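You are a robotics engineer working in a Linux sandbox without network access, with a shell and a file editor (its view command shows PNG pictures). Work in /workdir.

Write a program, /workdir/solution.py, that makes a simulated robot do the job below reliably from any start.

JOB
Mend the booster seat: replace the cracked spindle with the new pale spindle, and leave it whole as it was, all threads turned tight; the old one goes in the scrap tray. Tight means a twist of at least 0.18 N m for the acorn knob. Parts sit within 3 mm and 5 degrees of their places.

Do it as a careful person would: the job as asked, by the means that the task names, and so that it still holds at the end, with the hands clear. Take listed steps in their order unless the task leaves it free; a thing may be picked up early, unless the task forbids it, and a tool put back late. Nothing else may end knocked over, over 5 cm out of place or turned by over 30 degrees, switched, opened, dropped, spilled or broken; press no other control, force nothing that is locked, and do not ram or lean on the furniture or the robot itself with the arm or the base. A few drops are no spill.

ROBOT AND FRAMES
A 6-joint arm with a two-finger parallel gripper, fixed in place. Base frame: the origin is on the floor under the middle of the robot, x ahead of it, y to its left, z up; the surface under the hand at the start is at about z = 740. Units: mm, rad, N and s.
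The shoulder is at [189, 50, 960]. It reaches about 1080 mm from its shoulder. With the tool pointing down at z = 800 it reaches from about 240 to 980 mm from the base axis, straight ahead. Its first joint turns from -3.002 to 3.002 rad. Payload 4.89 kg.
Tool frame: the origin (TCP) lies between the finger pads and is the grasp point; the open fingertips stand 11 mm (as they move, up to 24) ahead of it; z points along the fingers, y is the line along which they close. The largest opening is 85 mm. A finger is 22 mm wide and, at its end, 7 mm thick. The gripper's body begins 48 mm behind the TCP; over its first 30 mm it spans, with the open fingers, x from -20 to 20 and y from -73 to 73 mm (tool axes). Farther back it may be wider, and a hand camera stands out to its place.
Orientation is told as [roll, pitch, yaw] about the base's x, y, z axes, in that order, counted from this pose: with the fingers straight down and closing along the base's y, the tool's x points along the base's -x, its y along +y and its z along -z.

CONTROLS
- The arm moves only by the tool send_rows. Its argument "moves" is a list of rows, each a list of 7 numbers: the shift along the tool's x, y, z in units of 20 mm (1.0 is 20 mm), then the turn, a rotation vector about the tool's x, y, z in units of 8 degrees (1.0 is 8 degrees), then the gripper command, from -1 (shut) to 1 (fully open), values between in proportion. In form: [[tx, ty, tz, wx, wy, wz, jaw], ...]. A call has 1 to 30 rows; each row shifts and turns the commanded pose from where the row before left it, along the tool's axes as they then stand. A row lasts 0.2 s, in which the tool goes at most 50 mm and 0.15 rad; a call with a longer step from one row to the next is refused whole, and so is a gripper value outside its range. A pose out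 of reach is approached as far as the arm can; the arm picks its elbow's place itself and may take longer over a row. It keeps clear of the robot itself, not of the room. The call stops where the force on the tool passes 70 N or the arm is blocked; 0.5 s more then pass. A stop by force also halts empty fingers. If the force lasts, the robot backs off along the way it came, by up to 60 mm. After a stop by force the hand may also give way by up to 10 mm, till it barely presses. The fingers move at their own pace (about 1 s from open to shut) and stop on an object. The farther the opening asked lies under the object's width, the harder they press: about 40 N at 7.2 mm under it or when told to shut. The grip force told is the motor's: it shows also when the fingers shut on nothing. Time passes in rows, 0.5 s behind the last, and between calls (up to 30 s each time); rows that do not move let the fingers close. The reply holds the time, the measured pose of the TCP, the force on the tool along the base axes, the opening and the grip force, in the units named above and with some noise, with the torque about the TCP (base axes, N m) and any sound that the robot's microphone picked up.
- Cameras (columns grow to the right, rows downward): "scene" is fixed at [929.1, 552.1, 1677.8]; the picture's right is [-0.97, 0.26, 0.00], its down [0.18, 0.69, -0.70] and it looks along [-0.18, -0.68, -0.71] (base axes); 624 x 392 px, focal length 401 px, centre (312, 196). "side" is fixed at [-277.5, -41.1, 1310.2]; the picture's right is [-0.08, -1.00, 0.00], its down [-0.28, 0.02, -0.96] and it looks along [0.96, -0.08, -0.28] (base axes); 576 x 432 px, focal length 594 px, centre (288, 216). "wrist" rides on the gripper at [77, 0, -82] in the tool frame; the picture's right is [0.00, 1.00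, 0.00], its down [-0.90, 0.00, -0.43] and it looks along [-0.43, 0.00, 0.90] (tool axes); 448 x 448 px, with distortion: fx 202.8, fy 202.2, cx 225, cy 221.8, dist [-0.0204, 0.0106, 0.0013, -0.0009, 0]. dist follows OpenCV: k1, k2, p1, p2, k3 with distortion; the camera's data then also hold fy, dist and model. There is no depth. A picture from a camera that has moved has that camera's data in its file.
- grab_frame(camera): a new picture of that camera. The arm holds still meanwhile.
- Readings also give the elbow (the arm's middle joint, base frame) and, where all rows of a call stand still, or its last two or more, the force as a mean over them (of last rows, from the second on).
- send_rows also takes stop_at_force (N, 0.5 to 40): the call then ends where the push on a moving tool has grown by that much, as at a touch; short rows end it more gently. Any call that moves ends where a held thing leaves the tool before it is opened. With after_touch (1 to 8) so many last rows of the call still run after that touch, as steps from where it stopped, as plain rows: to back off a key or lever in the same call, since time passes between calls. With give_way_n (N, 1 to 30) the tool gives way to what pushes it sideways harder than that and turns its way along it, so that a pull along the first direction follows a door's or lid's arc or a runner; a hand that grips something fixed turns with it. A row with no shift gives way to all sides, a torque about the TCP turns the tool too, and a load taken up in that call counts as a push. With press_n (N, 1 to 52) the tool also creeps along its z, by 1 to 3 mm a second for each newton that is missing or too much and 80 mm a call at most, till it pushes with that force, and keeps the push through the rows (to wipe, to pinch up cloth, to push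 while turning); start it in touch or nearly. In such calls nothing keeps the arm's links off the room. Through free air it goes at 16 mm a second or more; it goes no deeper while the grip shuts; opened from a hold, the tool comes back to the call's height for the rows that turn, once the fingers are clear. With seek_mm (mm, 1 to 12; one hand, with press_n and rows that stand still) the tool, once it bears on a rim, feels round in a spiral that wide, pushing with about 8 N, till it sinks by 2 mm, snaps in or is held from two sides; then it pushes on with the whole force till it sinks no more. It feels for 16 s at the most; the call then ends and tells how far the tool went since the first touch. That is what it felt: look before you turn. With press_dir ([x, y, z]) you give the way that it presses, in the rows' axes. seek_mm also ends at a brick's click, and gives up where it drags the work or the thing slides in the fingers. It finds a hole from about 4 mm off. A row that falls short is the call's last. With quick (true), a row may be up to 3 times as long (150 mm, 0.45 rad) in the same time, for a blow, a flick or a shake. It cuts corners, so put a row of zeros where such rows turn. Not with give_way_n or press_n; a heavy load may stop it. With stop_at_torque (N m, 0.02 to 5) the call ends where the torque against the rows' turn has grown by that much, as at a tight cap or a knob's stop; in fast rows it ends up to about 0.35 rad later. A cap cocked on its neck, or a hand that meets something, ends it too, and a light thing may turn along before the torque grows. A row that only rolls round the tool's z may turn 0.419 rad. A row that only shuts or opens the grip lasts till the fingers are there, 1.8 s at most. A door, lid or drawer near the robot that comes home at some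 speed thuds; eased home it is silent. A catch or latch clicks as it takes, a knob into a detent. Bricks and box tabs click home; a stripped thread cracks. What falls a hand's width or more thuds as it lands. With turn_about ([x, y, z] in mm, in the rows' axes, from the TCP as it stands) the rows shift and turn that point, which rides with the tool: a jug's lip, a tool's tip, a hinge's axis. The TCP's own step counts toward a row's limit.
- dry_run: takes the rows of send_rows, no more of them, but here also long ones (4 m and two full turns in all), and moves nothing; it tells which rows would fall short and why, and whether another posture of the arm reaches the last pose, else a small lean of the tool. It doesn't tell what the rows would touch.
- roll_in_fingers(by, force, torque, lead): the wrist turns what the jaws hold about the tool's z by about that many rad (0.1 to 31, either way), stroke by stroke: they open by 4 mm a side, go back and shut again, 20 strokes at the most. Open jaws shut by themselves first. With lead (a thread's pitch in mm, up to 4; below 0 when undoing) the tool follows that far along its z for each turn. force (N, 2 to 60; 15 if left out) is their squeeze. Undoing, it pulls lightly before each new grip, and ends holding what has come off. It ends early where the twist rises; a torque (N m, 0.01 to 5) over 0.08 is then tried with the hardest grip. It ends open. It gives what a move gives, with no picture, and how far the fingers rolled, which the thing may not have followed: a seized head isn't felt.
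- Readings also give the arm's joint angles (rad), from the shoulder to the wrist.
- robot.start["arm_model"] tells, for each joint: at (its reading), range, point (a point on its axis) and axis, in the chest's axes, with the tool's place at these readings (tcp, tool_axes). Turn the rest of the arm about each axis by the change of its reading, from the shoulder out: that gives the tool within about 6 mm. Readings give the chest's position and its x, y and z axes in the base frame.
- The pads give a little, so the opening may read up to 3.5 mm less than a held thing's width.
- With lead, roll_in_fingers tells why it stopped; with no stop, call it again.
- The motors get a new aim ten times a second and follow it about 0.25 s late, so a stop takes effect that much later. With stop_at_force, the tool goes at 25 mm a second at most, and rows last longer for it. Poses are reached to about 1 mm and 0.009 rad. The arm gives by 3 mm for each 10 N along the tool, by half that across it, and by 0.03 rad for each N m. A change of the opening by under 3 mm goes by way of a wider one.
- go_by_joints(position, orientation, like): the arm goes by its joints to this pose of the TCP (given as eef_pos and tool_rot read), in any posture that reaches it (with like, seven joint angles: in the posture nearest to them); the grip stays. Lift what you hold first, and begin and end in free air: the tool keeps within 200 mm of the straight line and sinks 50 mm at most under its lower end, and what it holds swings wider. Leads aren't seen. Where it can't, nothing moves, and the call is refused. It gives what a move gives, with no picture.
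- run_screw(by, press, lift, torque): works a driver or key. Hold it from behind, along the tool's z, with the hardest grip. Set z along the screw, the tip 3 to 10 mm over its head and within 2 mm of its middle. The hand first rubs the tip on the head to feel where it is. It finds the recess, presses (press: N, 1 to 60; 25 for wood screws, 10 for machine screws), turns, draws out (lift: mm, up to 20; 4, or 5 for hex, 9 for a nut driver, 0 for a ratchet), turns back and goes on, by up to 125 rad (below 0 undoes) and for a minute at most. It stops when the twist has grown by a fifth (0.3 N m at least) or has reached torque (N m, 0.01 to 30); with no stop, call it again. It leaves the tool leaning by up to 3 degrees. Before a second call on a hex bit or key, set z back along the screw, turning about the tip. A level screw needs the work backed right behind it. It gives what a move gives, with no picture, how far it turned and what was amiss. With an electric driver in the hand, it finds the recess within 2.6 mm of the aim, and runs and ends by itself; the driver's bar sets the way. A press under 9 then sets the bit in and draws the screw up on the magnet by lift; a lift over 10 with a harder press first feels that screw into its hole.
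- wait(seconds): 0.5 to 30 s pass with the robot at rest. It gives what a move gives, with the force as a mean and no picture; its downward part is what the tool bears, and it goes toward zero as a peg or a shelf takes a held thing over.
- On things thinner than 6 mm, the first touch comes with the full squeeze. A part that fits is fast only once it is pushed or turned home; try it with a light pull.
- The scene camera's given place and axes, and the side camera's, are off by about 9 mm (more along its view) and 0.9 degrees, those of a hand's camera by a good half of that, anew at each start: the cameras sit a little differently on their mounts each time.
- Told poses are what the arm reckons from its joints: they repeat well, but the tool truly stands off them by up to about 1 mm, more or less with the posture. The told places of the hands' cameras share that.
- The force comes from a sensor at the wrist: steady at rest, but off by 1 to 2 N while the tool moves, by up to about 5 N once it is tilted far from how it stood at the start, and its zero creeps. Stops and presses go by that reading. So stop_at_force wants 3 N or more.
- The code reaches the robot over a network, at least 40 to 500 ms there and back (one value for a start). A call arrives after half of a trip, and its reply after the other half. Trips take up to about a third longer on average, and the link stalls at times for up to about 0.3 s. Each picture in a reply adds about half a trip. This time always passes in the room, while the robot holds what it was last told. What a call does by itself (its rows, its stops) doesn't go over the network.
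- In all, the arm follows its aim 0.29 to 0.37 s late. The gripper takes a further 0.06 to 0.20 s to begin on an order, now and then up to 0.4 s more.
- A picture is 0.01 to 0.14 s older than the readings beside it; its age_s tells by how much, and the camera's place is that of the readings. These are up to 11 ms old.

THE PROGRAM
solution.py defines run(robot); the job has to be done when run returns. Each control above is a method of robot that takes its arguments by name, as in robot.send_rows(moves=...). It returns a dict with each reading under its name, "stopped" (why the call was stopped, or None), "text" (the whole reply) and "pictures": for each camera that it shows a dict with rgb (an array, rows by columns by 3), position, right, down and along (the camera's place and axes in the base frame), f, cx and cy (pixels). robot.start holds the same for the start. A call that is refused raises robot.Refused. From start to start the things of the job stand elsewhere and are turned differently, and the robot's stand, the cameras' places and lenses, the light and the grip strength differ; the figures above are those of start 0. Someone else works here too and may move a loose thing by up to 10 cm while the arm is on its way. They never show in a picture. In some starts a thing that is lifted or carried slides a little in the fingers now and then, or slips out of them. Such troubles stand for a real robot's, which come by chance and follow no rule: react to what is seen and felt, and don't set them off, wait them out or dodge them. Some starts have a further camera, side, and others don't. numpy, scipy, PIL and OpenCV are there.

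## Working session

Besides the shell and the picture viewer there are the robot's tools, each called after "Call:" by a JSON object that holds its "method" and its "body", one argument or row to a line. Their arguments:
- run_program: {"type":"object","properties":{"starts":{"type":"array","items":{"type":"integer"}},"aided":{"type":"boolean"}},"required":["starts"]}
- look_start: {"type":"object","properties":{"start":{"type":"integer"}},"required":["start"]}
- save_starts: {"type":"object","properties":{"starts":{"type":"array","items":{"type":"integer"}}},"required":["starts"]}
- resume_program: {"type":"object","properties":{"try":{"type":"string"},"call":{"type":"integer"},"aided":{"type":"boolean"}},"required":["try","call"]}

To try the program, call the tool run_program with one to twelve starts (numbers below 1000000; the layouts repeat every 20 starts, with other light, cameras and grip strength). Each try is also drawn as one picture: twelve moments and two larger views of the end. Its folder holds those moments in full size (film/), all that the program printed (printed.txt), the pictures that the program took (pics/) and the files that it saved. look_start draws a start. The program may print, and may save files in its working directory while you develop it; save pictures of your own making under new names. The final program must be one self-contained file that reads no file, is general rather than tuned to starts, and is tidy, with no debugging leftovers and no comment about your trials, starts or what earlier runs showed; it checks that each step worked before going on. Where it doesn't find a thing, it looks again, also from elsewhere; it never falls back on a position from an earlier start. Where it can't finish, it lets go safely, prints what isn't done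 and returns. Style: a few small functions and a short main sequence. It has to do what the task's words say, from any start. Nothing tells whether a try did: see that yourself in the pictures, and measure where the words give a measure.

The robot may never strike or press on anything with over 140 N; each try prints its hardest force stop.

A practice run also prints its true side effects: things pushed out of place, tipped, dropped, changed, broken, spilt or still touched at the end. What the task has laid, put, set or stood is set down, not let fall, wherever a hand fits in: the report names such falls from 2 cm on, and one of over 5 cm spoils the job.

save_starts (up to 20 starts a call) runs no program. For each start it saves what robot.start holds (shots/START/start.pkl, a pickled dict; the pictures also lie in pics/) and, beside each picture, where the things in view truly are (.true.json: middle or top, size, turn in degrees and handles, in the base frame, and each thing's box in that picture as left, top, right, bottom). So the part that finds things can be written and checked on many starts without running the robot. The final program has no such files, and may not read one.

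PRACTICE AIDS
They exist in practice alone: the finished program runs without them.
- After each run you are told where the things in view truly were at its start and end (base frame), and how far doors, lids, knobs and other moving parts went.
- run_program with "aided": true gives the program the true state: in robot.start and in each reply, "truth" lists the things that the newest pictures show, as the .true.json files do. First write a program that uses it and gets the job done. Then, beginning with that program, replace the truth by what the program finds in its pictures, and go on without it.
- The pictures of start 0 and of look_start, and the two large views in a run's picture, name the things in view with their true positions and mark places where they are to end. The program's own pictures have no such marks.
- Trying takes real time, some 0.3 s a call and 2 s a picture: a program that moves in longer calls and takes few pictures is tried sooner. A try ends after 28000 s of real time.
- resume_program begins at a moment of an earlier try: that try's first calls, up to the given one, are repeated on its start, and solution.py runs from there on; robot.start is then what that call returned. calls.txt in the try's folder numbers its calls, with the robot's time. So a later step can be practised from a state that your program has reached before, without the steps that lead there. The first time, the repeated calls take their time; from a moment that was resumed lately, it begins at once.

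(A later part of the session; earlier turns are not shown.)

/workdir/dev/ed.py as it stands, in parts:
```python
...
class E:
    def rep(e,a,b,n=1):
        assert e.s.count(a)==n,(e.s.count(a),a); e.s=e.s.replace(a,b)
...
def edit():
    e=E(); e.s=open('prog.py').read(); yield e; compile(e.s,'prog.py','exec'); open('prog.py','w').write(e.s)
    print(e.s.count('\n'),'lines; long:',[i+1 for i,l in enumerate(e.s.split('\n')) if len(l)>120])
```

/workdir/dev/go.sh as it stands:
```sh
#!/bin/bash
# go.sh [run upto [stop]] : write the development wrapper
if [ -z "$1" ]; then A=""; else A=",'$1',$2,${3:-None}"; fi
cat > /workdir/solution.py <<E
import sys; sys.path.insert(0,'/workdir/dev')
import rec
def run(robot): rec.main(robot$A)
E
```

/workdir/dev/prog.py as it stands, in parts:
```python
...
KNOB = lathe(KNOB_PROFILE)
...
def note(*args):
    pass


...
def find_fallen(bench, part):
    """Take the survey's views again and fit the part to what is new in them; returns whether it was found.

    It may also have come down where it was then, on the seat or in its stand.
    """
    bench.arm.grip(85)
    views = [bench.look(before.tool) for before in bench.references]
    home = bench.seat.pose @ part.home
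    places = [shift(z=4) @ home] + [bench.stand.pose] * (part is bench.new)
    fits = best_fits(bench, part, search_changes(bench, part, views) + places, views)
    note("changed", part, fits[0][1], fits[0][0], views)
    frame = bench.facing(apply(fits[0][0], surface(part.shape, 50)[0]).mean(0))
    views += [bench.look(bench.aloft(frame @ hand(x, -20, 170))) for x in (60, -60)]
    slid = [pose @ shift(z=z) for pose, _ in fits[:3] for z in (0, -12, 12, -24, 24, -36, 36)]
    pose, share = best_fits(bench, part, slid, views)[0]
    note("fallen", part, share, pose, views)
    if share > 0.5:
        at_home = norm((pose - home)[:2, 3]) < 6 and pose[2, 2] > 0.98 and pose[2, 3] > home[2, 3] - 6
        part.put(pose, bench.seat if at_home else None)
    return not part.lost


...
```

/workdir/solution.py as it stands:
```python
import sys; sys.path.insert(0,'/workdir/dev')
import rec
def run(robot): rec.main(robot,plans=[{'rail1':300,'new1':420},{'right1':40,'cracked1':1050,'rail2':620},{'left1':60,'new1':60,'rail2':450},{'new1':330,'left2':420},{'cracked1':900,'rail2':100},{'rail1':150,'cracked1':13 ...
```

```bash
cd /workdir/dev; sed -n 930,1345p prog.py
```

```text
def reach_for(bench, part, grasp):
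    """Bring the open hand along its z to the grasp, and see that the part is still there."""
    arm, tool = bench.arm, part.pose @ grasp.pose
    arm.move(tool @ shift(z=-grasp.approach - 3))
    arm.move(tool @ shift(z=-grasp.approach))
    require(not arm.feel(tool, 5), f"the fingers met something on their way to the {part.name}")
    found = bench.track(part, [bench.look()], 3)
    miss = as_six(inv(tool) @ part.pose @ grasp.pose)[:3] / ([4, 1, 2] if part.fallen else 1)
    require(found and norm(miss) < 2.5, f"the {part.name} is not between the fingers")


def take(bench, part, grasp):
    """Reach for the part and shut the fingers on it."""
    arm = bench.arm
    if arm.opening != grasp.width + 20:
        arm.grip(grasp.width + 20)
    reach_for(bench, part, grasp)
    arm.grip(0)
    require(abs(arm.width - grasp.width) < 4, f"the fingers did not shut on the {part.name}")
    x, _, z = (inv(arm.pose) @ part.pose @ grasp.pose)[:3, 3]
    part.put(arm.pose @ shift(x, 0, z) @ inv(grasp.pose), arm)


def lift(bench, height, force):
    """Draw the held part straight up; returns whether it came."""
    stuck = bench.arm.feel(shift(z=height) @ bench.arm.pose, force)
    bench.check_hold()
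    return not stuck


def draw_out(bench, height, holder):
    """Lift the held part out of its place, or leave it there if it sticks."""
    part, tool = bench.held, bench.arm.pose
    if not lift(bench, height, 8 if holder else 12):
        bench.arm.feel(tool, 8)
        part.put(holder.pose @ part.home if holder else part.pose, holder)
        raise Setback(f"the {part.name} does not come out")


def lower(bench, goal, gap, force=4):
    """Lower the held part onto the goal pose from gap above it; returns how high above it the part stopped."""
    part = bench.held
    tool = goal @ inv(part.offset)
    for height in (gap + 5, gap + 2, gap):
        bench.arm.move(shift(z=height) @ tool)
    bench.arm.feel(shift(z=-10) @ tool, force)
    bench.check_hold()
    note("lowered", part, (part.pose - goal)[2, 3], part.pose, [])
    return (part.pose - goal)[2, 3]


def mate(bench, part, gap, force, low, high):
    """Lower the held part into its place until it stops between these heights; from a rim, try a little to the side.

    A knob is given its first turn at once, which lets it settle on its stud. The rail, once it is over the studs, is
    pressed harder, so that the tapers of posts and spindles guide it.
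    """
    arm, seat = bench.arm, bench.seat
    for x, y in HOPS:
        goal = shift(*apply(turn(z=lean_and_yaw(arm.pose)[1]), [x, y, 0])) @ seat.pose @ part.home
        if part.shape is KNOB:
            goal = goal @ turn(z=bearing(part.pose[:2, 0]) - bearing(goal[:2, 0]))
        height = lower(bench, goal, gap, force)
        if part.shape is KNOB and height > low:
            arm.spin(STROKE, press_n=3)
        if part.shape is RAIL and 2 < height < 32:
            arm.feel(shift(z=-height - 6) @ arm.pose, 14)
        found = bench.track(seat, [bench.look()], 2)
        height = (part.pose - goal)[2, 3]
        note("mate", part, height, None, [])
        if low < height < high:
            return
        if part.shape is KNOB:
            arm.spin(-STROKE / 2 - arm.roll, -1)
        lift(bench, gap + 5 - height, 15)
        require(found, "the seat is not where it was")
    raise Setback(f"the {part.name} does not go into its place")


def release(bench, pose, holder, clearance, retreat=50):
    """Let go of the held part, which rests at the pose, and draw the hand back."""
    arm = bench.arm
    bench.held.put(pose, holder)
    arm.grip(round(arm.width) + clearance)
    arm.move(arm.pose @ shift(z=-retreat))


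def park(bench, part):
    """Set the held part down on the bench, upright if it can stand and the grasp allows it."""
    pitch = np.degrees(np.arccos(np.clip(-part.offset[2, 2], -1, 1)))
    yaws = (0, -45, -85) if part.shape is RAIL else (0,) if pitch < 20 else (0, 90, -90)
    lies = part.shape is SPINDLE or pitch > 70
    lying = resting(part.shape, 92.7 if part.shape is SPINDLE else 90)
    spot = free_spot(bench, part, turned(0, np.subtract(yaws, 180), lying) if lies else turned(0, yaws))
    bench.look(shift(z=30) @ spot @ inv(part.offset))
    if abs(lower(bench, spot, 12)) > 9:
        bench.bad_spots.append(spot[:2, 3])
        raise Setback(f"the {part.name} did not come down on the bench")
    release(bench, spot, None, 20)
    part.fallen = lies


def pick_up(bench, part):
    """Take a loose part from the side that leaves the hand most room; returns the grasp."""
    if not part.fallen:
        bench.arm.grip(60)
        locate(bench, part)
    ways = ways_to_take(part)
    tools, openings = zip(*[(part.pose @ turn(z=yaw) @ grasp.pose, grasp.width + 20) for grasp, yaw in ways])
    grasp, yaw = ways[bench.roomiest(tools, openings, part)]
    opening = grasp.width + 20
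    part.put(part.pose @ turn(z=yaw))
    hovers = [part.pose @ grasp.pose @ shift(z=-grasp.approach - 30)]
    if grasp is TOP_GRASP:
        sides = [hovers[0] @ turn(z=angle) for angle in (90, -90)]
        hovers.insert(0, sides[bench.roomiest(sides, opening, part)])
    bench.arm.grip(opening)
    bench.sight(part, *hovers)
    take(bench, part, grasp)
    draw_out(bench, 22, None)
    return grasp


def fetch(bench, part):
    """Get the part into the hand as it is needed on the seat, setting it down in between where it lies badly."""
    for _ in range(3):
        if bench.held is part:
            park(bench, part)
        if not pick_up(bench, part).interim:
            return
    raise Setback(f"the {part.name} cannot be taken in the right way")


def back_off(bench):
    """Get clear of whatever the hand may touch."""
    arm = bench.arm
    arm.grip(arm.opening)
    with suppress(Setback):
        bench.check_hold()
    if bench.held:
        arm.feel(shift(z=40) @ arm.pose, 10)
    else:
        arm.grip(max(arm.opening, min(round(arm.width) + 14, 85)))
        arm.feel(arm.pose @ shift(z=-50), 10)


def let_go(bench):
    """Set down what the hand still holds, and get clear."""
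    arm, part = bench.arm, bench.held
    with suppress(Setback):
        back_off(bench)
        if bench.held is bench.new and -part.offset[2, 2] > 0.9:
            bench.travel(shift(z=40) @ bench.stand.pose @ inv(part.offset))
        elif bench.held:
            park(bench, part)
    if bench.held:
        arm.feel(shift(z=BENCH - arm.pose[2, 3]) @ arm.pose)
        part.put(part.pose)
        back_off(bench)


# ---------------------------------------------------------------- the knobs' threads

def regrip_knob(bench, knob, height, roll, opening):
    """Open, turn the wrist back to this angle, centre it on the post at this height above the knob's place, shut."""
    arm = bench.arm
    arm.grip(38)
    arm.spin(roll - arm.roll)
    place = bench.seat.pose @ shift(z=height) @ knob.home @ KNOB_GRASP.pose
    tool = shift(*place[:3, 3]) @ turn(z=lean_and_yaw(arm.pose)[1]) @ turn(y=180)
    miss = as_six(inv(arm.pose) @ tool)
    if norm(miss[:3]) > 0.8 or norm(miss[3:]) > 0.6:
        arm.send([miss])
    arm.grip(opening)
    if abs(arm.width - KNOB_GRASP.width) > 4:
        bench.lose(knob)
        raise Setback(f"the fingers did not shut on the {knob.name}")


def unscrew(bench, knob):
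    """Turn the knob off its post, and end holding it."""
    arm = bench.arm
    arm.grip(38)
    bench.sight(knob, knob.pose @ hand(0, 20, 80))
    reach_for(bench, knob, KNOB_GRASP._replace(approach=26))
    for stroke in range(16):
        free = (stroke + 1) * STROKE_LEAD > THREAD_LENGTH
        regrip_knob(bench, knob, min(stroke * STROKE_LEAD, THREAD_LENGTH), STROKE / 2, 0 if free or not stroke else 23)
        arm.spin(-STROKE, -STROKE_LEAD)
        if free:
            knob.put(arm.pose @ inv(KNOB_GRASP.pose), arm)
            if lift(bench, 12, 4):
                arm.spin(-arm.roll, -6)
                return
            knob.put(bench.seat.pose @ knob.home, bench.seat)
    raise Setback(f"the {knob.name} does not come off")


def tighten(bench, knob):
    """Turn a started knob down; it has to go the thread's length and then hold the twist without giving."""
    arm, angle = bench.arm, STROKE
    for stroke in range(1, 6):
        regrip_knob(bench, knob, THREAD_LENGTH - stroke * STROKE_LEAD, -STROKE / 2, 23)
        stopped = arm.spin(STROKE, press_n=3, stop_at_torque=0.25)
        angle += arm.roll + STROKE / 2
        if stopped:
            break
    regrip_knob(bench, knob, 0, 0, 23)
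    for _ in range(4):
        arm.reading, arm.opening = bench.robot.roll_in_fingers(by=15, force=15, torque=TIGHT, lead=1), 42
        rolled = np.degrees(arm.reading.get("fingers rolled", 0))
        angle += rolled
        tight = "torque" in (arm.reading["stopped"] or "") and rolled < 10
        if tight:
            break
    note("turns", knob, angle / 360, None, [])
    require(tight and angle / 360 > THREAD_LENGTH - 2, f"the {knob.name} does not run home")
    arm.move(arm.pose @ shift(z=-30))


# ---------------------------------------------------------------- the steps of the job

def survey(bench):
    seat, loose = bench.seat, (bench.tray, bench.new)
    views = measure_seat(bench)
    bench.cracked = find_crack(bench, views[2])
    bench.cracked.name, bench.cracked.keeper, bench.new.home = "cracked spindle", bench.tray, bench.cracked.home
    bench.overviews = views[:1]
    for radius, places in ((400, [(-250, -110), (200, -130), (370, -110)]), (600, [(250, 30), (-250, 30)])):
        bench.overviews += [bench.look(seat.pose @ hand(x, y, 380)) for x, y in places]
        if all(find(bench, thing, bench.overviews, seat.pose[:2, 3], radius) for thing in loose):
            break
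    else:
        raise Setback("the tray and the new spindle were not both found")
    bench.references = bench.overviews[::-1] + views[1:]


def set_aside(bench, part, take_off):
    """Put a part of the seat on the bench; also one that has fallen on the seat or leans on it."""
    if part.holder is bench.seat:
        take_off(bench, part)
    elif part.holder is None and part.middle[2] > BENCH + 40:
        pick_up(bench, part)
    if bench.held is part:
        park(bench, part)


def take_off_knobs(bench):
    for knob in bench.knobs:
        set_aside(bench, knob, unscrew)


def lift_rail(bench, rail):
    bench.arm.grip(60)
    bench.sight(rail, rail.pose @ RAIL_GRASP.pose @ shift(z=-73))
    take(bench, rail, RAIL_GRASP)
    draw_out(bench, 80, bench.seat)
    bench.sight(bench.seat, None)


def take_off_rail(bench):
    set_aside(bench, bench.rail, lift_rail)


def pull_cracked_spindle(bench):
    arm, seat, spindle = bench.arm, bench.seat, bench.cracked
    arm.grip(60)
    bench.sight(spindle, spindle.pose @ shift(y=-70) @ SIDE_GRASP.pose)
    take(bench, spindle, SIDE_GRASP)
    draw_out(bench, 32, seat)
    arm.move(seat.pose @ shift(y=-70) @ inv(seat.pose) @ arm.pose)


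def lay_in_tray(bench, spindle):
    """Lay the held spindle along the tray, foot first."""
    arm, tray = bench.arm, bench.tray
    locate(bench, tray)
    foot_down = turn(x=-80) @ shift(z=-SPINDLE_LENGTH / 2) @ inv(spindle.offset)
    tools = [shift(0, lean / 4, TRAY_FLOOR + 12) @ turn(x=lean) @ turn(z=yaw) @ foot_down
             for lean in (0, 15, -15, 30, -30) for yaw in (90, -90)]
    tool = tools[bench.roomiest([tray.pose @ tool for tool in tools], 24, tray)]
    bench.sight(tray, tray.pose @ shift(z=65) @ tool)
    arm.move(tray.pose @ shift(z=30) @ tool)
    arm.feel(tray.pose @ shift(z=-15) @ tool, 3)
    bench.check_hold()
    bench.sight(tray, None)
    release(bench, spindle.pose, None, 12, 60)


def in_tray(bench):
    """Whether the picture shows a spindle's worth of dark wood inside the tray."""
    tray, step = bench.tray, 2
    view = bench.look(bench.facing(tray.pose[:3, 3]) @ hand(0, -40, 230))
    require(bench.track(tray, [view]), "the tray is not where it was")
    grid = np.dstack(np.meshgrid(np.arange(-92, 93, step), np.arange(-42, 43, step))) @ tray.pose[:2, :2].T
    wood = plan_view([view], [view.evidence(red)], grid + tray.pose[:2, 3], BENCH + TRAY_FLOOR + 8) > 0.5
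    note("in tray", None, wood.sum() * step ** 2, None, [])
    return wood.sum() * step ** 2 > 900


def scrap_cracked_spindle(bench):
    spindle = bench.cracked
    if spindle.holder is bench.seat:
        pull_cracked_spindle(bench)
    elif bench.held is not spindle:
        if in_tray(bench):
            return
        pick_up(bench, spindle)
    lay_in_tray(bench, spindle)
    if not in_tray(bench):
        bench.lose(spindle)
        raise Setback("the cracked spindle is not in the tray")


def insert_new_spindle(bench):
    seat, spindle = bench.seat, bench.new
    if spindle.holder is seat:
        return
    if bench.held is not spindle:
        fetch(bench, spindle)
    bench.travel(seat.pose @ shift(0, -60, 45) @ spindle.home @ inv(spindle.offset))
    bench.arm.move(seat.pose @ shift(z=34) @ spindle.home @ inv(spindle.offset))
    bench.sight(seat, None)
    mate(bench, spindle, 26, 4, -5, 11)
    release(bench, seat.pose @ spindle.home, seat, 15)


def bring_over_posts(bench, rail):
    seat = bench.seat
    bench.sight(seat, seat.pose @ shift(0, -45, 76) @ rail.home @ inv(rail.offset))
    bench.arm.move(seat.pose @ shift(z=70) @ rail.home @ inv(rail.offset))
    bench.sight(seat, None)


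def put_on_rail(bench):
    """A rail that was taken lying flat is only threaded on the posts, and then taken again from above."""
    seat, rail = bench.seat, bench.rail
    if rail.holder is None:
        fetch(bench, rail)
    if bench.held is rail and rail.offset[2, 2] > -0.5:
        bring_over_posts(bench, rail)
        require(lower(bench, seat.pose @ shift(z=36) @ rail.home, 10, 5) < -5, "the rail does not go onto the posts")
        release(bench, seat.pose @ rail.home, seat, 34)
    if rail.holder is seat:
        lift_rail(bench, rail)
    bring_over_posts(bench, rail)
    mate(bench, rail, 46, 5, -3, 3)
    release(bench, seat.pose @ rail.home, seat, 22)


def screw_on(bench, knob):
    arm, seat = bench.arm, bench.seat
    if knob.holder is seat:
        unscrew(bench, knob)
    fetch(bench, knob)
    views = [bench.look(seat.pose @ shift(z=30) @ knob.home @ inv(knob.offset))]
    arm.spin(-STROKE / 2 - arm.roll)
    require(bench.track(seat, views + [bench.look()]), "the seat is not where it was")
    mate(bench, knob, STUD_LENGTH + 3.5, 3, THREAD_LENGTH - 3.5, THREAD_LENGTH + 2.5)
    knob.put(seat.pose @ knob.home, seat)
    tighten(bench, knob)


def screw_on_left_knob(bench):
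    screw_on(bench, bench.knobs[1])


def screw_on_right_knob(bench):
    screw_on(bench, bench.knobs[0])


def check_the_seat(bench):
    """See from two sides that each part sits in its place."""
    seat = bench.seat
    bench.arm.grip(85)
    views = [bench.look(seat.pose @ hand(x, -110, 300, 0, 35)) for x in (60, -60)]
    require(bench.track(seat, views), "the seat is not where it was")
    for part in bench.things:
        if part.holder is seat:
            slack = (0, 0, 0, 2, 2, 0) if part.shape is SPINDLE else (0, 0, 4, 0, 0, 0)
            pose, share = fit(part.shape, part.pose, views, slack, bench.others(part))
            miss = as_six(inv(part.pose) @ pose)
            note("inspect", part, share, pose, views, miss)
            require(share > 0.45 and miss[2] < 3 and norm(miss[3:]) < 5, f"the {part.name} is not in its place")


def attempt(bench, step):
    """Do a step; after a setback get clear, find again what was lost, and go on with it."""
    for number in range(TRIES):
        try:
            if number:
                bench.seat.lost |= bool(bench.arm.reading["stopped"] and bench.overviews)
                back_off(bench)
            for thing in bench.things:
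                if thing.lost:
                    locate(bench, thing)
            step(bench)
            return True
        except (Setback, bench.robot.Refused) as setback:
            print(f"{step.__name__}: {setback}")
    return False


def run(robot):
    bench = Bench(robot)
    steps = [survey, take_off_knobs, take_off_rail, scrap_cracked_spindle, insert_new_spindle, put_on_rail,
             screw_on_left_knob, screw_on_right_knob, check_the_seat]
    while steps and attempt(bench, steps[0]):
        steps.pop(0)
    if steps:
        let_go(bench)
        print("Not done:", ", ".join(step.__name__.replace("_", " ") for step in steps))
    else:
        print("The seat is mended and the cracked spindle lies in the tray.")
```

```bash
cd /workdir/dev; cat rec.py; cat ed.py; cat show.py; cat calls.py
```

```text
"""Development harness: records calls, replays an earlier try, compares estimates with the truth."""
import pickle,json,os,sys,time,traceback,zlib
import numpy as np,cv2
import prog
from prog import *
np.set_printoptions(precision=1,suppress=True,linewidth=170)
class End(BaseException): pass
class Rec:
    def __init__(s,robot,replay=None,upto=0,stop=None,out='log.pkl'):
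        s.robot=robot; s.old=replay or []; s.upto=upto; s.stop=stop; s.n=0; s.truth=[]; s.f=open(out,'wb') if out else None
        s.start=s.old[0][2] if s.old else robot.start; s.save('start',{},s.start); s.t0=time.time(); s.time=0
        s.notes=open('notes.txt','w') if out else None
        s.Refused=getattr(robot,'Refused',ValueError)
    said=0
    def say(s,*a):
        s.said+=1
        if s.said<8: print(*a)
        if s.notes: print(*a,file=s.notes)
    def save(s,name,k,r):
        if s.f: pickle.dump((name,k,r),s.f); s.f.flush()
    def __getattr__(s,name):
        def call(**k):
            if s.stop and s.n>=s.stop: raise End
            s.n+=1
            if s.n<=s.upto:
                if s.old[s.n][0]!=name: print('REPLAY MISMATCH at',s.n,name,s.old[s.n][0]); raise End
                r=s.old[s.n][2]
            elif s.robot is None: raise End
            else: r=getattr(s.robot,name)(**k)
            s.save(name,k,r); s.time=r.get('time_s',s.time)
            if r.get('truth') and r.get('pictures'): s.truth=r['truth']
            if s.n>s.upto or s.robot is None:
                extra=[l for l in r['text'].split('\n') if any(w in l for w in ('reach','leant','stops so far','left the','slid','slip'))and not l.startswith(('truth','{','['))]
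                if (r.get('stopped') and not any(w in r['stopped'] for w in('changed by as much','torque asked'))) or extra: s.say(' #',s.n,(r.get('stopped') or '')[14:60],[e[:50] for e in extra if not e.startswith('stopped')])
            return r
        return call
def load(run):
    out=[]
    with open(f'/workdir/runs/{run}/log.pkl','rb') as f:
        try:
            while True: out.append(pickle.load(f))
        except EOFError: return out
CEN={'knob':('acorn',17.5),'rail':('comb rail',25),'spindle':('spindle',75.5),'tray':('scrap',4),'seat':('booster',0)}
def make_note(rec,hook=None):
    def note(tag,thing,share,pose,views,*more):
        nm=thing.name if thing else ''; key=[k for k in CEN if k in nm]; err=''
        if key and rec.truth and views:
            name,h=CEN[key[0]]; c=apply(pose,[0,-79 if key[0]=='seat' else 0,120.5 if key[0]=='seat' else h])
            ts=[t for t in rec.truth if name in t['name'] and 'stand' not in t['name']]
            if ts:
                t=min(ts,key=lambda t:norm(np.array(t.get('centre',t.get('top')))-c)); e=c-t.get('centre',t.get('top'))
                err=f"err {turn(z=135)[:3,:3]@e} tilt {t.get('tilt')}"
                if key[0] in('rail','seat','tray'): err+=' dyaw %.1f'%((bearing(pose[:2,0])-t['yaw']+90)%180-90)
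        if tag.startswith('hold'): more=(as_six(inv(thing.holder.pose)@pose@inv(thing.offset))[[0,2,4]],)
        if rec.n>=rec.upto or rec.robot is None: print(rec.n,'%.0fs'%rec.time,tag,nm,'%.2f'%share,err,*more,file=rec.notes or sys.stdout,flush=True)
        if hook: hook(rec,tag,thing,share,pose,views)
    return note
class Dropper:
    """Practice only: opens the fingers part of the way through a carry, behind the program's back."""
    def __init__(s,rec,plan):
        s.rec=rec; s.plan=dict(plan); s.carry=-1; s.part=None; s.k=0; s.seen={}; s.bench=None; s.key=None
    def __getattr__(s,n): return getattr(s.rec,n)
    def send_rows(s,moves,**k):
        b=s.bench; part=b.held if b else None
        if part is not s.part:
            s.part=part; s.k=0.0
            if part:
                late=b.new.holder is b.seat
                s.key=part.name.split()[0]+('2' if late else '1')
        if part and s.key in s.plan and not k.get('press_n'):
            for i,m in enumerate(moves):
                s.k+=20*norm(m[:3])
                if s.k>s.plan[s.key]:
                    del s.plan[s.key]
                    s.rec.send_rows(moves=moves[:i+1],**k)
                    s.rec.send_rows(moves=[[0]*6+[min(1,(b.arm.width+12)/42.5-1)]])
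                    r=dict(s.rec.send_rows(moves=[[0]*6+[-1]])); r['stopped']='the held thing left the tool'
                    P=inv(b.seat.pose)@b.arm.pose; print(' DROP',s.key,'call',s.rec.n,apply(inv(b.seat.pose),r['eef_pos']).round()); return r
        return s.rec.send_rows(moves=moves,**k)
def claim(plans):
    for i,p in enumerate(plans):
        try: os.mkdir(f'/workdir/dev/claims/{i}'); return p
        except FileExistsError: pass
    return {}
def main(robot,run=None,upto=0,stop=None,hook=None,out='log.pkl',plans=None):
    if plans: robot.start['plan']=claim(plans)
    rec=Rec(robot,load(run) if run else None,upto,stop,out); prog.note=make_note(rec,hook)
    rob=rec
    if rec.start.get('plan'):
        rob=Dropper(rec,rec.start['plan']); init=prog.Bench.__init__; print('plan',rec.start['plan'])
        def keep(s,r): init(s,r); rob.bench=s
        prog.Bench.__init__=keep
    try: prog.run(rob)
    except End: pass
    except Exception: traceback.print_exc(file=sys.stdout)
    print('calls',rec.n,'real %.0f'%(time.time()-rec.t0))
"""tiny editing helper: with edit() as e: e.rep(a,b)"""
import contextlib
class E:
    def rep(e,a,b,n=1):
        assert e.s.count(a)==n,(e.s.count(a),a); e.s=e.s.replace(a,b)
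    def between(e,a,b,new):
        i=e.s.index(a); j=e.s.index(b,i); e.s=e.s[:i]+new+e.s[j:]
@contextlib.contextmanager
def edit():
    e=E(); e.s=open('prog.py').read(); yield e; compile(e.s,'prog.py','exec'); open('prog.py','w').write(e.s)
    print(e.s.count('\n'),'lines; long:',[i+1 for i,l in enumerate(e.s.split('\n')) if len(l)>120])
# show.py run cols scale call... : replay offline and draw the fits noted at these calls
import sys,rec,tools,prog,io,contextlib
from tools import *
run,cols,sc=sys.argv[1],int(sys.argv[2]),float(sys.argv[3]); calls=[int(a) for a in sys.argv[4:]]; ims=[]
B=[]; init=prog.Bench.__init__
def keep(s,r): init(s,r); B.append(s)
prog.Bench.__init__=keep
def hook(r,tag,thing,share,pose,views):
    if r.n in calls:
        for v in views:
            shape=B[0].assembly(thing) if thing.name=='seat' else thing.shape
            im=draw(v,moved(pose,shape),sc,B[0].others(thing),gam=.8); cv2.putText(im,f'{r.n} {tag} {thing.name} {share:.2f}',(4,16),0,.55,(255,255,0),2); ims.append(im)
L=rec.load(run)
buf=io.StringIO()
with contextlib.redirect_stdout(buf if calls else sys.stdout): rec.main(None,run,len(L)-1,max(calls) if calls else None,hook,None)
if calls:
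    print('\n'.join(l for l in buf.getvalue().split('\n') if l.split(' ')[0] in map(str,calls) or 'MISM' in l or 'Error' in l)); sheet(ims,cols)
import sys,rec
from tools import *
L=rec.load(sys.argv[1]); T=chair_true(int(sys.argv[1].split('start')[1]))
for i in range(int(sys.argv[2]),min(len(L),int(sys.argv[3])+1)):
    n,k,r=L[i]
    if 'eef_pos' not in r: print(i,n); continue
    P=inv(T)@tool(r); l,y=lean_and_yaw(P)
    print(i,n[:4],{a[-6:]:b for a,b in k.items() if a!='moves'},len(k.get('moves',[])),r['time_s'],P[:3,3].round(1),'yaw %.0f lean %.0f'%(y-90,norm(l)),r['force'],r['width'],(r.get('stopped') or '')[:50])
```

```bash
cd /workdir/dev; python3 - <<'E'
from ed import edit
with edit() as e:
    e.rep("""    note("fallen", part, share, pose, views)
    if share > 0.5:
""","""    note("fallen", part, share, pose, views)
    if share > (0.65 if part.shape is KNOB else 0.5):
""")
E
cp prog.py prog_v8.py; ./go.sh; cat ../solution.py
```

```text
1345 lines; long: []
import sys; sys.path.insert(0,'/workdir/dev')
import rec
def run(robot): rec.main(robot)
```

Call:
{"method": "run_program", "body": {
  "starts": [20,29,30,31,32,33,34,35,36,37,38,39]
}}

```text
start 20: the program ran to its end; ended at 786 s after 361 calls; force stops 0; side effects: none; picture: runs/026_start20/film.png
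truly, at the start (base frame, mm): dark spindle middle [729.0, -145.0, 875.0], turned -135.0 degrees; pale spindle middle [541.0, -445.0, 825.0], turned -127.0 degrees; dark spindle middle [670.0, -204.0, 875.0], turned -135.0 degrees; dark spindle middle [640.0, -234.0, 875.0], turned -135.0 degrees; comb rail middle [685.0, -189.0, 964.0], turned -135.0 degrees; acorn knob middle [759.0, -115.0, 986.0], turned -135.0 degrees; acorn knob middle [610.0, -264.0, 986.0], turned -135.0 degrees; cracked spindle middle [699.0, -175.0, 875.0], turned -135.0 degrees; scrap top [891.0, 43.0, 744.0], turned -133.0 degrees
truly, at the end (base frame, mm): dark spindle middle [730.0, -145.0, 875.0], turned -135.0 degrees; pale spindle middle [700.0, -175.0, 875.0], turned -127.0 degrees; dark spindle middle [671.0, -205.0, 875.0], turned -135.0 degrees; dark spindle middle [641.0, -235.0, 875.0], turned -135.0 degrees; comb rail middle [686.0, -190.0, 964.0], turned -135.0 degrees; acorn knob middle [760.0, -116.0, 986.0], turned 76.0 degrees; acorn knob middle [612.0, -264.0, 986.0], turned 86.0 degrees; cracked spindle middle [890.0, 41.0, 752.0], turned -40.0 degrees; scrap top [889.0, 44.0, 744.0], turned -132.0 degrees; booster seat middle [630.0, -134.0, 860.0], turned -135.0 degrees; scrap tray middle [889.0, 44.0, 752.0], turned -132.0 degrees; leaflet middle [1040.0, -105.0, 873.0], turned -146.0 degrees
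The seat is mended and the cracked spindle lies in the tray.
calls 361 real 944

start 29: the program ran to its end; ended at 980 s after 359 calls; force stops 0; side effects: none; picture: runs/026_start29/film.png
truly, at the start (base frame, mm): dark spindle middle [764.0, -180.0, 875.0], turned -135.0 degrees; pale spindle middle [590.0, -486.0, 825.0], turned -168.0 degrees; dark spindle middle [705.0, -240.0, 875.0], turned -135.0 degrees; dark spindle middle [675.0, -269.0, 875.0], turned -135.0 degrees; comb rail middle [720.0, -225.0, 964.0], turned -135.0 degrees; acorn knob middle [794.0, -150.0, 986.0], turned -135.0 degrees; acorn knob middle [646.0, -299.0, 986.0], turned -135.0 degrees; cracked spindle middle [735.0, -210.0, 875.0], turned -135.0 degrees; scrap top [926.0, 7.0, 744.0], turned -133.0 degrees
truly, at the end (base frame, mm): dark spindle middle [764.0, -184.0, 875.0], turned -136.0 degrees; pale spindle middle [734.0, -212.0, 875.0], turned -169.0 degrees; dark spindle middle [704.0, -242.0, 875.0], turned -136.0 degrees; dark spindle middle [674.0, -271.0, 875.0], turned -136.0 degrees; comb rail middle [719.0, -228.0, 964.0], turned -136.0 degrees; acorn knob middle [794.0, -154.0, 986.0], turned -78.0 degrees; acorn knob middle [643.0, -300.0, 986.0], turned -72.0 degrees; cracked spindle middle [949.0, -9.0, 752.0], turned 165.0 degrees; scrap top [925.0, 9.0, 744.0], turned -132.0 degrees; booster seat middle [664.0, -170.0, 860.0], turned -136.0 degrees; scrap tray middle [925.0, 9.0, 752.0], turned -132.0 degrees
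The seat is mended and the cracked spindle lies in the tray.
calls 359 real 1062

start 30: the program ran to its end; ended at 787 s after 367 calls; force stops 0; side effects: none; picture: runs/026_start30/film.png
truly, at the start (base frame, mm): dark spindle middle [835.0, -251.0, 875.0], turned -135.0 degrees; pale spindle middle [623.0, -442.0, 825.0], turned -164.0 degrees; dark spindle middle [776.0, -310.0, 875.0], turned -135.0 degrees; dark spindle middle [746.0, -340.0, 875.0], turned -135.0 degrees; comb rail middle [791.0, -295.0, 964.0], turned -135.0 degrees; acorn knob middle [865.0, -221.0, 986.0], turned -135.0 degrees; acorn knob middle [716.0, -370.0, 986.0], turned -135.0 degrees; cracked spindle middle [805.0, -281.0, 875.0], turned -135.0 degrees; scrap top [997.0, -63.0, 744.0], turned -133.0 degrees
truly, at the end (base frame, mm): dark spindle middle [836.0, -251.0, 875.0], turned -135.0 degrees; pale spindle middle [806.0, -280.0, 875.0], turned -164.0 degrees; dark spindle middle [776.0, -310.0, 875.0], turned -135.0 degrees; dark spindle middle [747.0, -340.0, 875.0], turned -135.0 degrees; comb rail middle [791.0, -296.0, 964.0], turned -135.0 degrees; acorn knob middle [865.0, -221.0, 986.0], turned 85.0 degrees; acorn knob middle [717.0, -370.0, 986.0], turned 150.0 degrees; cracked spindle middle [1013.0, -81.0, 752.0], turned -66.0 degrees; scrap top [995.0, -62.0, 744.0], turned -134.0 degrees; booster seat middle [735.0, -240.0, 860.0], turned -135.0 degrees; scrap tray middle [995.0, -62.0, 752.0], turned -134.0 degrees; spindle stand middle [623.0, -442.0, 752.0], turned -164.0 degrees
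The seat is mended and the cracked spindle lies in the tray.
calls 367 real 986

start 31: the program ran to its end; ended at 759 s after 374 calls; force stops 0; side effects: none; picture: runs/026_start31/film.png
truly, at the start (base frame, mm): dark spindle middle [764.0, -322.0, 875.0], turned -135.0 degrees; pale spindle middle [527.0, -502.0, 825.0], turned -163.0 degrees; dark spindle middle [705.0, -381.0, 875.0], turned -135.0 degrees; dark spindle middle [675.0, -411.0, 875.0], turned -135.0 degrees; comb rail middle [720.0, -366.0, 964.0], turned -135.0 degrees; acorn knob middle [794.0, -292.0, 986.0], turned -135.0 degrees; acorn knob middle [646.0, -440.0, 986.0], turned -135.0 degrees; cracked spindle middle [735.0, -351.0, 875.0], turned -135.0 degrees; scrap top [926.0, -134.0, 744.0], turned -133.0 degrees
truly, at the end (base frame, mm): dark spindle middle [764.0, -321.0, 875.0], turned -135.0 degrees; pale spindle middle [734.0, -350.0, 875.0], turned -164.0 degrees; dark spindle middle [704.0, -380.0, 875.0], turned -135.0 degrees; dark spindle middle [675.0, -410.0, 875.0], turned -135.0 degrees; comb rail middle [719.0, -365.0, 964.0], turned -135.0 degrees; acorn knob middle [793.0, -291.0, 986.0], turned 154.0 degrees; acorn knob middle [645.0, -439.0, 986.0], turned 148.0 degrees; cracked spindle middle [942.0, -143.0, 752.0], turned -48.0 degrees; scrap top [926.0, -134.0, 744.0], turned -133.0 degrees; booster seat middle [663.0, -309.0, 860.0], turned -135.0 degrees; scrap tray middle [926.0, -134.0, 752.0], turned -133.0 degrees; leaflet middle [1026.0, -357.0, 873.0], turned -116.0 degrees; spindle stand middle [527.0, -502.0, 752.0], turned -163.0 degrees
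The seat is mended and the cracked spindle lies in the tray.
calls 374 real 955

start 32: the program ran to its end; ended at 214 s after 118 calls; force stops 0; side effects: none; picture: runs/026_start32/film.png
truly, at the start (base frame, mm): dark spindle middle [870.0, -215.0, 875.0], turned -135.0 degrees; pale spindle middle [629.0, -387.0, 825.0], turned -105.0 degrees; dark spindle middle [811.0, -275.0, 875.0], turned -135.0 degrees; dark spindle middle [781.0, -305.0, 875.0], turned -135.0 degrees; comb rail middle [826.0, -260.0, 964.0], turned -135.0 degrees; acorn knob middle [900.0, -186.0, 986.0], turned -135.0 degrees; acorn knob middle [752.0, -334.0, 986.0], turned -135.0 degrees; cracked spindle middle [841.0, -245.0, 875.0], turned -135.0 degrees; scrap top [1032.0, -28.0, 744.0], turned -133.0 degrees
truly, at the end (base frame, mm): dark spindle middle [870.0, -215.0, 875.0], turned -135.0 degrees; pale spindle middle [629.0, -387.0, 825.0], turned -105.0 degrees; dark spindle middle [811.0, -275.0, 875.0], turned -135.0 degrees; dark spindle middle [781.0, -304.0, 875.0], turned -135.0 degrees; comb rail middle [826.0, -260.0, 964.0], turned -135.0 degrees; acorn knob middle [900.0, -186.0, 986.0], turned -135.0 degrees; acorn knob middle [526.0, -340.0, 757.0], turned 19.0 degrees; cracked spindle middle [841.0, -245.0, 875.0], turned -135.0 degrees; scrap top [1032.0, -28.0, 744.0], turned -133.0 degrees; booster seat middle [770.0, -204.0, 860.0], turned -135.0 degrees; scrap tray middle [1032.0, -28.0, 752.0], turned -133.0 degrees; leaflet middle [1196.0, -264.0, 873.0], turned -132.0 degrees
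take_off_knobs: a place is out of reach
 # 83  ['out of reach, approached as far as the arm can: ro']
take_off_knobs: a place is out of reach
 # 90  ['out of reach, approached as far as the arm can: ro']
take_off_knobs: a place is out of reach
 # 97  ['out of reach, approached as far as the arm can: ro']
take_off_knobs: a place is out of reach
 # 104  ['out of reach, approached as far as the arm can: ro']
take_off_knobs: a place is out of reach
 # 111  ['out of reach, approached as far as the arm can: ro']
take_off_knobs: a place is out of reach
 # 118  ['out of reach, approached as far as the arm can: ro']
Not done: take off knobs, take off rail, scrap cracked spindle, insert new spindle, put on rail, screw on left knob, screw on right knob, check the seat
calls 118 real 265

start 33: the program ran to its end; ended at 903 s after 365 calls; force stops 0; side effects: none; picture: runs/026_start33/film.png
truly, at the start (base frame, mm): dark spindle middle [764.0, -251.0, 875.0], turned -135.0 degrees; pale spindle middle [516.0, -427.0, 825.0], turned -153.0 degrees; dark spindle middle [705.0, -310.0, 875.0], turned -135.0 degrees; dark spindle middle [675.0, -340.0, 875.0], turned -135.0 degrees; comb rail middle [720.0, -295.0, 964.0], turned -135.0 degrees; acorn knob middle [794.0, -221.0, 986.0], turned -135.0 degrees; acorn knob middle [646.0, -370.0, 986.0], turned -135.0 degrees; cracked spindle middle [735.0, -281.0, 875.0], turned -135.0 degrees; scrap top [926.0, -63.0, 744.0], turned -133.0 degrees
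truly, at the end (base frame, mm): dark spindle middle [764.0, -251.0, 875.0], turned -135.0 degrees; pale spindle middle [735.0, -281.0, 875.0], turned -152.0 degrees; dark spindle middle [705.0, -311.0, 875.0], turned -135.0 degrees; dark spindle middle [676.0, -341.0, 875.0], turned -135.0 degrees; comb rail middle [720.0, -296.0, 964.0], turned -135.0 degrees; acorn knob middle [794.0, -221.0, 986.0], turned 157.0 degrees; acorn knob middle [646.0, -370.0, 986.0], turned 16.0 degrees; cracked spindle middle [945.0, -77.0, 752.0], turned -169.0 degrees; scrap top [925.0, -62.0, 744.0], turned -132.0 degrees; booster seat middle [664.0, -240.0, 860.0], turned -135.0 degrees; scrap tray middle [925.0, -62.0, 752.0], turned -132.0 degrees; spindle stand middle [516.0, -427.0, 752.0], turned -153.0 degrees; leaflet middle [1061.0, -189.0, 873.0], turned -140.0 degrees
The seat is mended and the cracked spindle lies in the tray.
calls 365 real 1072

start 34: the program ran to its end; ended at 146 s after 91 calls; force stops 0; side effects: none; picture: runs/026_start34/film.png
truly, at the start (base frame, mm): dark spindle middle [800.0, -216.0, 875.0], turned -135.0 degrees; pale spindle middle [666.0, -479.0, 825.0], turned -132.0 degrees; dark spindle middle [740.0, -275.0, 875.0], turned -135.0 degrees; dark spindle middle [711.0, -305.0, 875.0], turned -135.0 degrees; comb rail middle [755.0, -260.0, 964.0], turned -135.0 degrees; acorn knob middle [829.0, -186.0, 986.0], turned -135.0 degrees; acorn knob middle [681.0, -334.0, 986.0], turned -135.0 degrees; cracked spindle middle [770.0, -245.0, 875.0], turned -135.0 degrees; scrap top [962.0, -28.0, 744.0], turned -133.0 degrees; booster seat middle [699.0, -204.0, 860.0], turned -135.0 degrees
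truly, at the end (base frame, mm): dark spindle middle [799.0, -219.0, 875.0], turned -136.0 degrees; pale spindle middle [666.0, -479.0, 825.0], turned -132.0 degrees; dark spindle middle [739.0, -278.0, 875.0], turned -136.0 degrees; dark spindle middle [709.0, -307.0, 875.0], turned -136.0 degrees; comb rail middle [754.0, -263.0, 964.0], turned -136.0 degrees; acorn knob middle [830.0, -190.0, 986.0], turned -136.0 degrees; acorn knob middle [679.0, -336.0, 986.0], turned -136.0 degrees; cracked spindle middle [769.0, -249.0, 875.0], turned -136.0 degrees; scrap top [962.0, -28.0, 744.0], turned -133.0 degrees; booster seat middle [699.0, -206.0, 860.0], turned -136.0 degrees; spindle stand middle [666.0, -479.0, 752.0], turned -132.0 degrees
take_off_knobs: the fingers met something on their way to the right knob
take_off_knobs: the fingers met something on their way to the right knob
take_off_knobs: the fingers met something on their way to the right knob
take_off_knobs: the fingers met something on their way to the right knob
take_off_knobs: the fingers met something on their way to the right knob
take_off_knobs: the fingers met something on their way to the right knob
Not done: take off knobs, take off rail, scrap cracked spindle, insert new spindle, put on rail, screw on left knob, screw on right knob, check the seat
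calls 91 real 144

start 35: the program ran to its end; ended at 888 s after 359 calls; force stops 0; side effects: none; picture: runs/026_start35/film.png
truly, at the start (base frame, mm): dark spindle middle [800.0, -286.0, 875.0], turned -135.0 degrees; pale spindle middle [478.0, -399.0, 825.0], turned -152.0 degrees; dark spindle middle [740.0, -346.0, 875.0], turned -135.0 degrees; dark spindle middle [711.0, -375.0, 875.0], turned -135.0 degrees; comb rail middle [755.0, -331.0, 964.0], turned -135.0 degrees; acorn knob middle [829.0, -257.0, 986.0], turned -135.0 degrees; acorn knob middle [681.0, -405.0, 986.0], turned -135.0 degrees; cracked spindle middle [770.0, -316.0, 875.0], turned -135.0 degrees; scrap top [962.0, -99.0, 744.0], turned -133.0 degrees
truly, at the end (base frame, mm): dark spindle middle [800.0, -289.0, 875.0], turned -135.0 degrees; pale spindle middle [770.0, -318.0, 875.0], turned -153.0 degrees; dark spindle middle [740.0, -348.0, 875.0], turned -135.0 degrees; dark spindle middle [710.0, -378.0, 875.0], turned -135.0 degrees; comb rail middle [755.0, -334.0, 964.0], turned -135.0 degrees; acorn knob middle [830.0, -260.0, 986.0], turned -126.0 degrees; acorn knob middle [680.0, -407.0, 986.0], turned 30.0 degrees; cracked spindle middle [984.0, -115.0, 752.0], turned 151.0 degrees; scrap top [960.0, -97.0, 744.0], turned -132.0 degrees; booster seat middle [700.0, -277.0, 860.0], turned -135.0 degrees; scrap tray middle [960.0, -97.0, 752.0], turned -132.0 degrees; spindle stand middle [478.0, -399.0, 752.0], turned -152.0 degrees
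The seat is mended and the cracked spindle lies in the tray.
calls 359 real 1051

start 36: the program ran to its end; ended at 812 s after 365 calls; force stops 0; side effects: none; picture: runs/026_start36/film.png
truly, at the start (base frame, mm): dark spindle middle [800.0, -216.0, 875.0], turned -135.0 degrees; pale spindle middle [604.0, -440.0, 825.0], turned -153.0 degrees; dark spindle middle [740.0, -275.0, 875.0], turned -135.0 degrees; dark spindle middle [711.0, -305.0, 875.0], turned -135.0 degrees; comb rail middle [755.0, -260.0, 964.0], turned -135.0 degrees; acorn knob middle [829.0, -186.0, 986.0], turned -135.0 degrees; acorn knob middle [681.0, -334.0, 986.0], turned -135.0 degrees; cracked spindle middle [770.0, -245.0, 875.0], turned -135.0 degrees; scrap top [962.0, -28.0, 744.0], turned -133.0 degrees
truly, at the end (base frame, mm): dark spindle middle [799.0, -215.0, 875.0], turned -135.0 degrees; pale spindle middle [770.0, -244.0, 875.0], turned -153.0 degrees; dark spindle middle [740.0, -274.0, 875.0], turned -135.0 degrees; dark spindle middle [710.0, -304.0, 875.0], turned -135.0 degrees; comb rail middle [755.0, -259.0, 964.0], turned -135.0 degrees; acorn knob middle [829.0, -185.0, 986.0], turned 152.0 degrees; acorn knob middle [681.0, -333.0, 986.0], turned -85.0 degrees; cracked spindle middle [985.0, -42.0, 752.0], turned 149.0 degrees; scrap top [960.0, -26.0, 744.0], turned -132.0 degrees; booster seat middle [699.0, -203.0, 860.0], turned -135.0 degrees; scrap tray middle [960.0, -26.0, 752.0], turned -132.0 degrees; spindle stand middle [604.0, -440.0, 752.0], turned -153.0 degrees
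The seat is mended and the cracked spindle lies in the tray.
calls 365 real 989

start 37: the program ran to its end; ended at 908 s after 358 calls; force stops 0; side effects: none; picture: runs/026_start37/film.png
truly, at the start (base frame, mm): dark spindle middle [623.0, -251.0, 875.0], turned -135.0 degrees; pale spindle middle [431.0, -546.0, 825.0], turned -106.0 degrees; dark spindle middle [564.0, -310.0, 875.0], turned -135.0 degrees; dark spindle middle [534.0, -340.0, 875.0], turned -135.0 degrees; comb rail middle [578.0, -295.0, 964.0], turned -135.0 degrees; acorn knob middle [653.0, -221.0, 986.0], turned -135.0 degrees; acorn knob middle [504.0, -370.0, 986.0], turned -135.0 degrees; cracked spindle middle [593.0, -281.0, 875.0], turned -135.0 degrees; scrap top [785.0, -63.0, 744.0], turned -133.0 degrees; booster seat middle [523.0, -240.0, 860.0], turned -135.0 degrees
truly, at the end (base frame, mm): dark spindle middle [624.0, -250.0, 875.0], turned -135.0 degrees; pale spindle middle [594.0, -280.0, 875.0], turned -122.0 degrees; dark spindle middle [565.0, -310.0, 875.0], turned -135.0 degrees; dark spindle middle [535.0, -340.0, 875.0], turned -135.0 degrees; comb rail middle [579.0, -295.0, 964.0], turned -135.0 degrees; acorn knob middle [653.0, -220.0, 986.0], turned 149.0 degrees; acorn knob middle [506.0, -370.0, 986.0], turned 70.0 degrees; cracked spindle middle [783.0, -64.0, 752.0], turned -42.0 degrees; scrap top [785.0, -63.0, 744.0], turned -133.0 degrees; booster seat middle [523.0, -239.0, 860.0], turned -135.0 degrees; scrap tray middle [785.0, -63.0, 752.0], turned -133.0 degrees
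The seat is mended and the cracked spindle lies in the tray.
calls 358 real 1043

start 38: the program ran to its end; ended at 907 s after 381 calls; force stops 0; side effects: none; picture: runs/026_start38/film.png
truly, at the start (base frame, mm): dark spindle middle [800.0, -145.0, 875.0], turned -135.0 degrees; pale spindle middle [458.0, -270.0, 825.0], turned -139.0 degrees; dark spindle middle [740.0, -204.0, 875.0], turned -135.0 degrees; dark spindle middle [711.0, -234.0, 875.0], turned -135.0 degrees; comb rail middle [755.0, -190.0, 964.0], turned -135.0 degrees; acorn knob middle [829.0, -115.0, 986.0], turned -135.0 degrees; acorn knob middle [681.0, -264.0, 986.0], turned -135.0 degrees; cracked spindle middle [770.0, -175.0, 875.0], turned -135.0 degrees; scrap top [962.0, 42.0, 744.0], turned -133.0 degrees
truly, at the end (base frame, mm): dark spindle middle [798.0, -149.0, 875.0], turned -131.0 degrees; pale spindle middle [768.0, -178.0, 875.0], turned -144.0 degrees; dark spindle middle [738.0, -208.0, 875.0], turned -135.0 degrees; dark spindle middle [708.0, -237.0, 875.0], turned -134.0 degrees; comb rail middle [753.0, -193.0, 964.0], turned -136.0 degrees; acorn knob middle [828.0, -120.0, 986.0], turned 156.0 degrees; acorn knob middle [678.0, -267.0, 986.0], turned 156.0 degrees; cracked spindle middle [978.0, 22.0, 752.0], turned -55.0 degrees; scrap top [960.0, 44.0, 744.0], turned -134.0 degrees; booster seat middle [698.0, -137.0, 860.0], turned -136.0 degrees; scrap tray middle [960.0, 44.0, 752.0], turned -134.0 degrees; spindle stand middle [458.0, -270.0, 752.0], turned -139.0 degrees
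The seat is mended and the cracked spindle lies in the tray.
calls 381 real 1047

start 39: the program ran to its end; ended at 954 s after 367 calls; force stops 0; side effects: none; picture: runs/026_start39/film.png
truly, at the start (base frame, mm): dark spindle middle [729.0, -286.0, 875.0], turned -135.0 degrees; pale spindle middle [480.0, -453.0, 825.0], turned -104.0 degrees; dark spindle middle [670.0, -346.0, 875.0], turned -135.0 degrees; dark spindle middle [640.0, -375.0, 875.0], turned -135.0 degrees; comb rail middle [685.0, -331.0, 964.0], turned -135.0 degrees; acorn knob middle [759.0, -257.0, 986.0], turned -135.0 degrees; acorn knob middle [610.0, -405.0, 986.0], turned -135.0 degrees; cracked spindle middle [699.0, -316.0, 875.0], turned -135.0 degrees; scrap top [891.0, -99.0, 744.0], turned -133.0 degrees
truly, at the end (base frame, mm): dark spindle middle [730.0, -287.0, 875.0], turned -135.0 degrees; pale spindle middle [700.0, -317.0, 875.0], turned -104.0 degrees; dark spindle middle [671.0, -346.0, 875.0], turned -135.0 degrees; dark spindle middle [641.0, -376.0, 875.0], turned -135.0 degrees; comb rail middle [686.0, -332.0, 964.0], turned -135.0 degrees; acorn knob middle [760.0, -257.0, 986.0], turned -78.0 degrees; acorn knob middle [611.0, -406.0, 986.0], turned 56.0 degrees; cracked spindle middle [891.0, -98.0, 752.0], turned -40.0 degrees; scrap top [890.0, -98.0, 744.0], turned -132.0 degrees; booster seat middle [630.0, -276.0, 860.0], turned -135.0 degrees; scrap tray middle [890.0, -98.0, 752.0], turned -132.0 degrees; spindle stand middle [480.0, -453.0, 752.0], turned -104.0 degrees
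The seat is mended and the cracked spindle lies in the tray.
calls 367 real 1088
```

```bash
cd /workdir/dev; cat ../runs/026_start32/notes.txt | head -60; python3 calls.py 026_start32 66 90
```

```text
4 4s first seat 0.97 
14 22s survey seat 0.92 
14 22s crack  0.00  [1.1200000047683716, 3.890000104904175, 1.1399999856948853, 1.25]
20 34s find 0.67 tray 0.90 
20 34s find 0.71 new spindle 0.89 
24 40s track seat 0.90 
28 45s track seat 0.93 
69 150s hold 0.90 right knob 0.77  [-0.   1.1  0. ]
73 155s lowered right knob 0.79 
80 166s track seat 0.94 
 # 83  ['out of reach, approached as far as the arm can: ro']
87 175s track seat 0.89 
 # 90  ['out of reach, approached as far as the arm can: ro']
94 183s track seat 0.88 
 # 97  ['out of reach, approached as far as the arm can: ro']
101 192s track seat 0.92 
 # 104  ['out of reach, approached as far as the arm can: ro']
108 200s track seat 0.91 
 # 111  ['out of reach, approached as far as the arm can: ro']
115 209s track seat 0.90 
 # 118  ['out of reach, approached as far as the arm can: ro']
66 send {} 2 136.1 [104.7   0.5 316.8] yaw 10 lean 0 [0.3, -0.3, -0.1] 27.6 
67 send {} 7 138.3 [ 268.3 -155.6  317.1] yaw -0 lean 0 [0.3, 0.0, -0.2] 27.6 
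68 send {'_force': 12} 8 149.6 [ 268.  -154.5   62.9] yaw 0 lean 0 [0.4, 0.7, 0.4] 27.6 
69 grab_frame
70 send {} 2 151.1 [ 267.9 -154.9   50.2] yaw 0 lean 0 [0.2, 0.2, 0.3] 27.6 
71 send {} 2 152.3 [ 268.8 -155.5   47.1] yaw -0 lean 0 [0.4, -0.8, 0.6] 27.6 
72 send {} 2 153.5 [ 267.8 -155.1   44.9] yaw 0 lean 0 [-0.6, -0.4, 0.7] 27.6 
73 send {'_force': 4} 1 155.1 [ 268.5 -155.    33.9] yaw -0 lean 0 [-0.1, 0.1, 1.6] 27.6 stopped in row 1: the force on the tool changed by
74 send {} 1 156.5 [ 268.5 -155.    33.9] yaw -0 lean 0 [-0.6, 0.0, 0.7] 48.0 
75 send {} 3 157.9 [ 268.5 -155.1   84. ] yaw -0 lean 0 [0.7, 0.9, -0.3] 48.0 
76 send {} 1 159.4 [ 268.6 -155.    84. ] yaw -0 lean 0 [0.6, 0.4, -0.1] 38.4 
77 send {} 7 161.6 [ 268.5 -155.   323.8] yaw -0 lean 0 [0.1, 0.5, 0.0] 38.4 
78 send {} 11 164.6 [-86.2  -8.1 324.3] yaw 0 lean 0 [0.2, 0.7, 0.5] 38.4 
79 send {} 2 165.8 [-88.6  -4.1 310.7] yaw 0 lean 0 [0.0, -0.2, 0.9] 38.4 
80 grab_frame
81 send {} 1 167.2 [-88.5  -4.  310.8] yaw 0 lean 0 [-0.2, -0.1, 0.9] 38.4 
82 send {} 1 168.7 [-88.5  -4.  310.8] yaw 0 lean 0 [0.2, -0.4, 0.7] 52.1 
83 send {'_force': 10} 2 170.7 [-87.9  -5.7 335.1] yaw 0 lean 0 [0.4, -0.2, -0.1] 52.1 
84 send {} 1 172.1 [-87.8  -5.7 335.8] yaw 0 lean 0 [-0.3, -0.3, -0.2] 38.4 
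85 send {} 2 173.3 [-86.6  -9.2 323.5] yaw 0 lean 0 [-0.2, -0.2, 0.6] 38.1 
86 send {} 2 174.6 [-89.1  -4.6 310.7] yaw -0 lean 0 [0.3, 0.6, 0.0] 38.1 
87 grab_frame
88 send {} 1 175.9 [-89.1  -4.6 310.6] yaw -0 lean 0 [0.2, 0.9, 0.6] 38.1 
89 send {} 1 177.3 [-89.1  -4.6 310.6] yaw -0 lean 0 [-0.2, 0.9, 0.4] 52.1 
90 send {'_force': 10} 2 179.4 [-88.1  -6.1 334.4] yaw -0 lean 0 [-0.1, -0.2, 0.0] 52.1 
```

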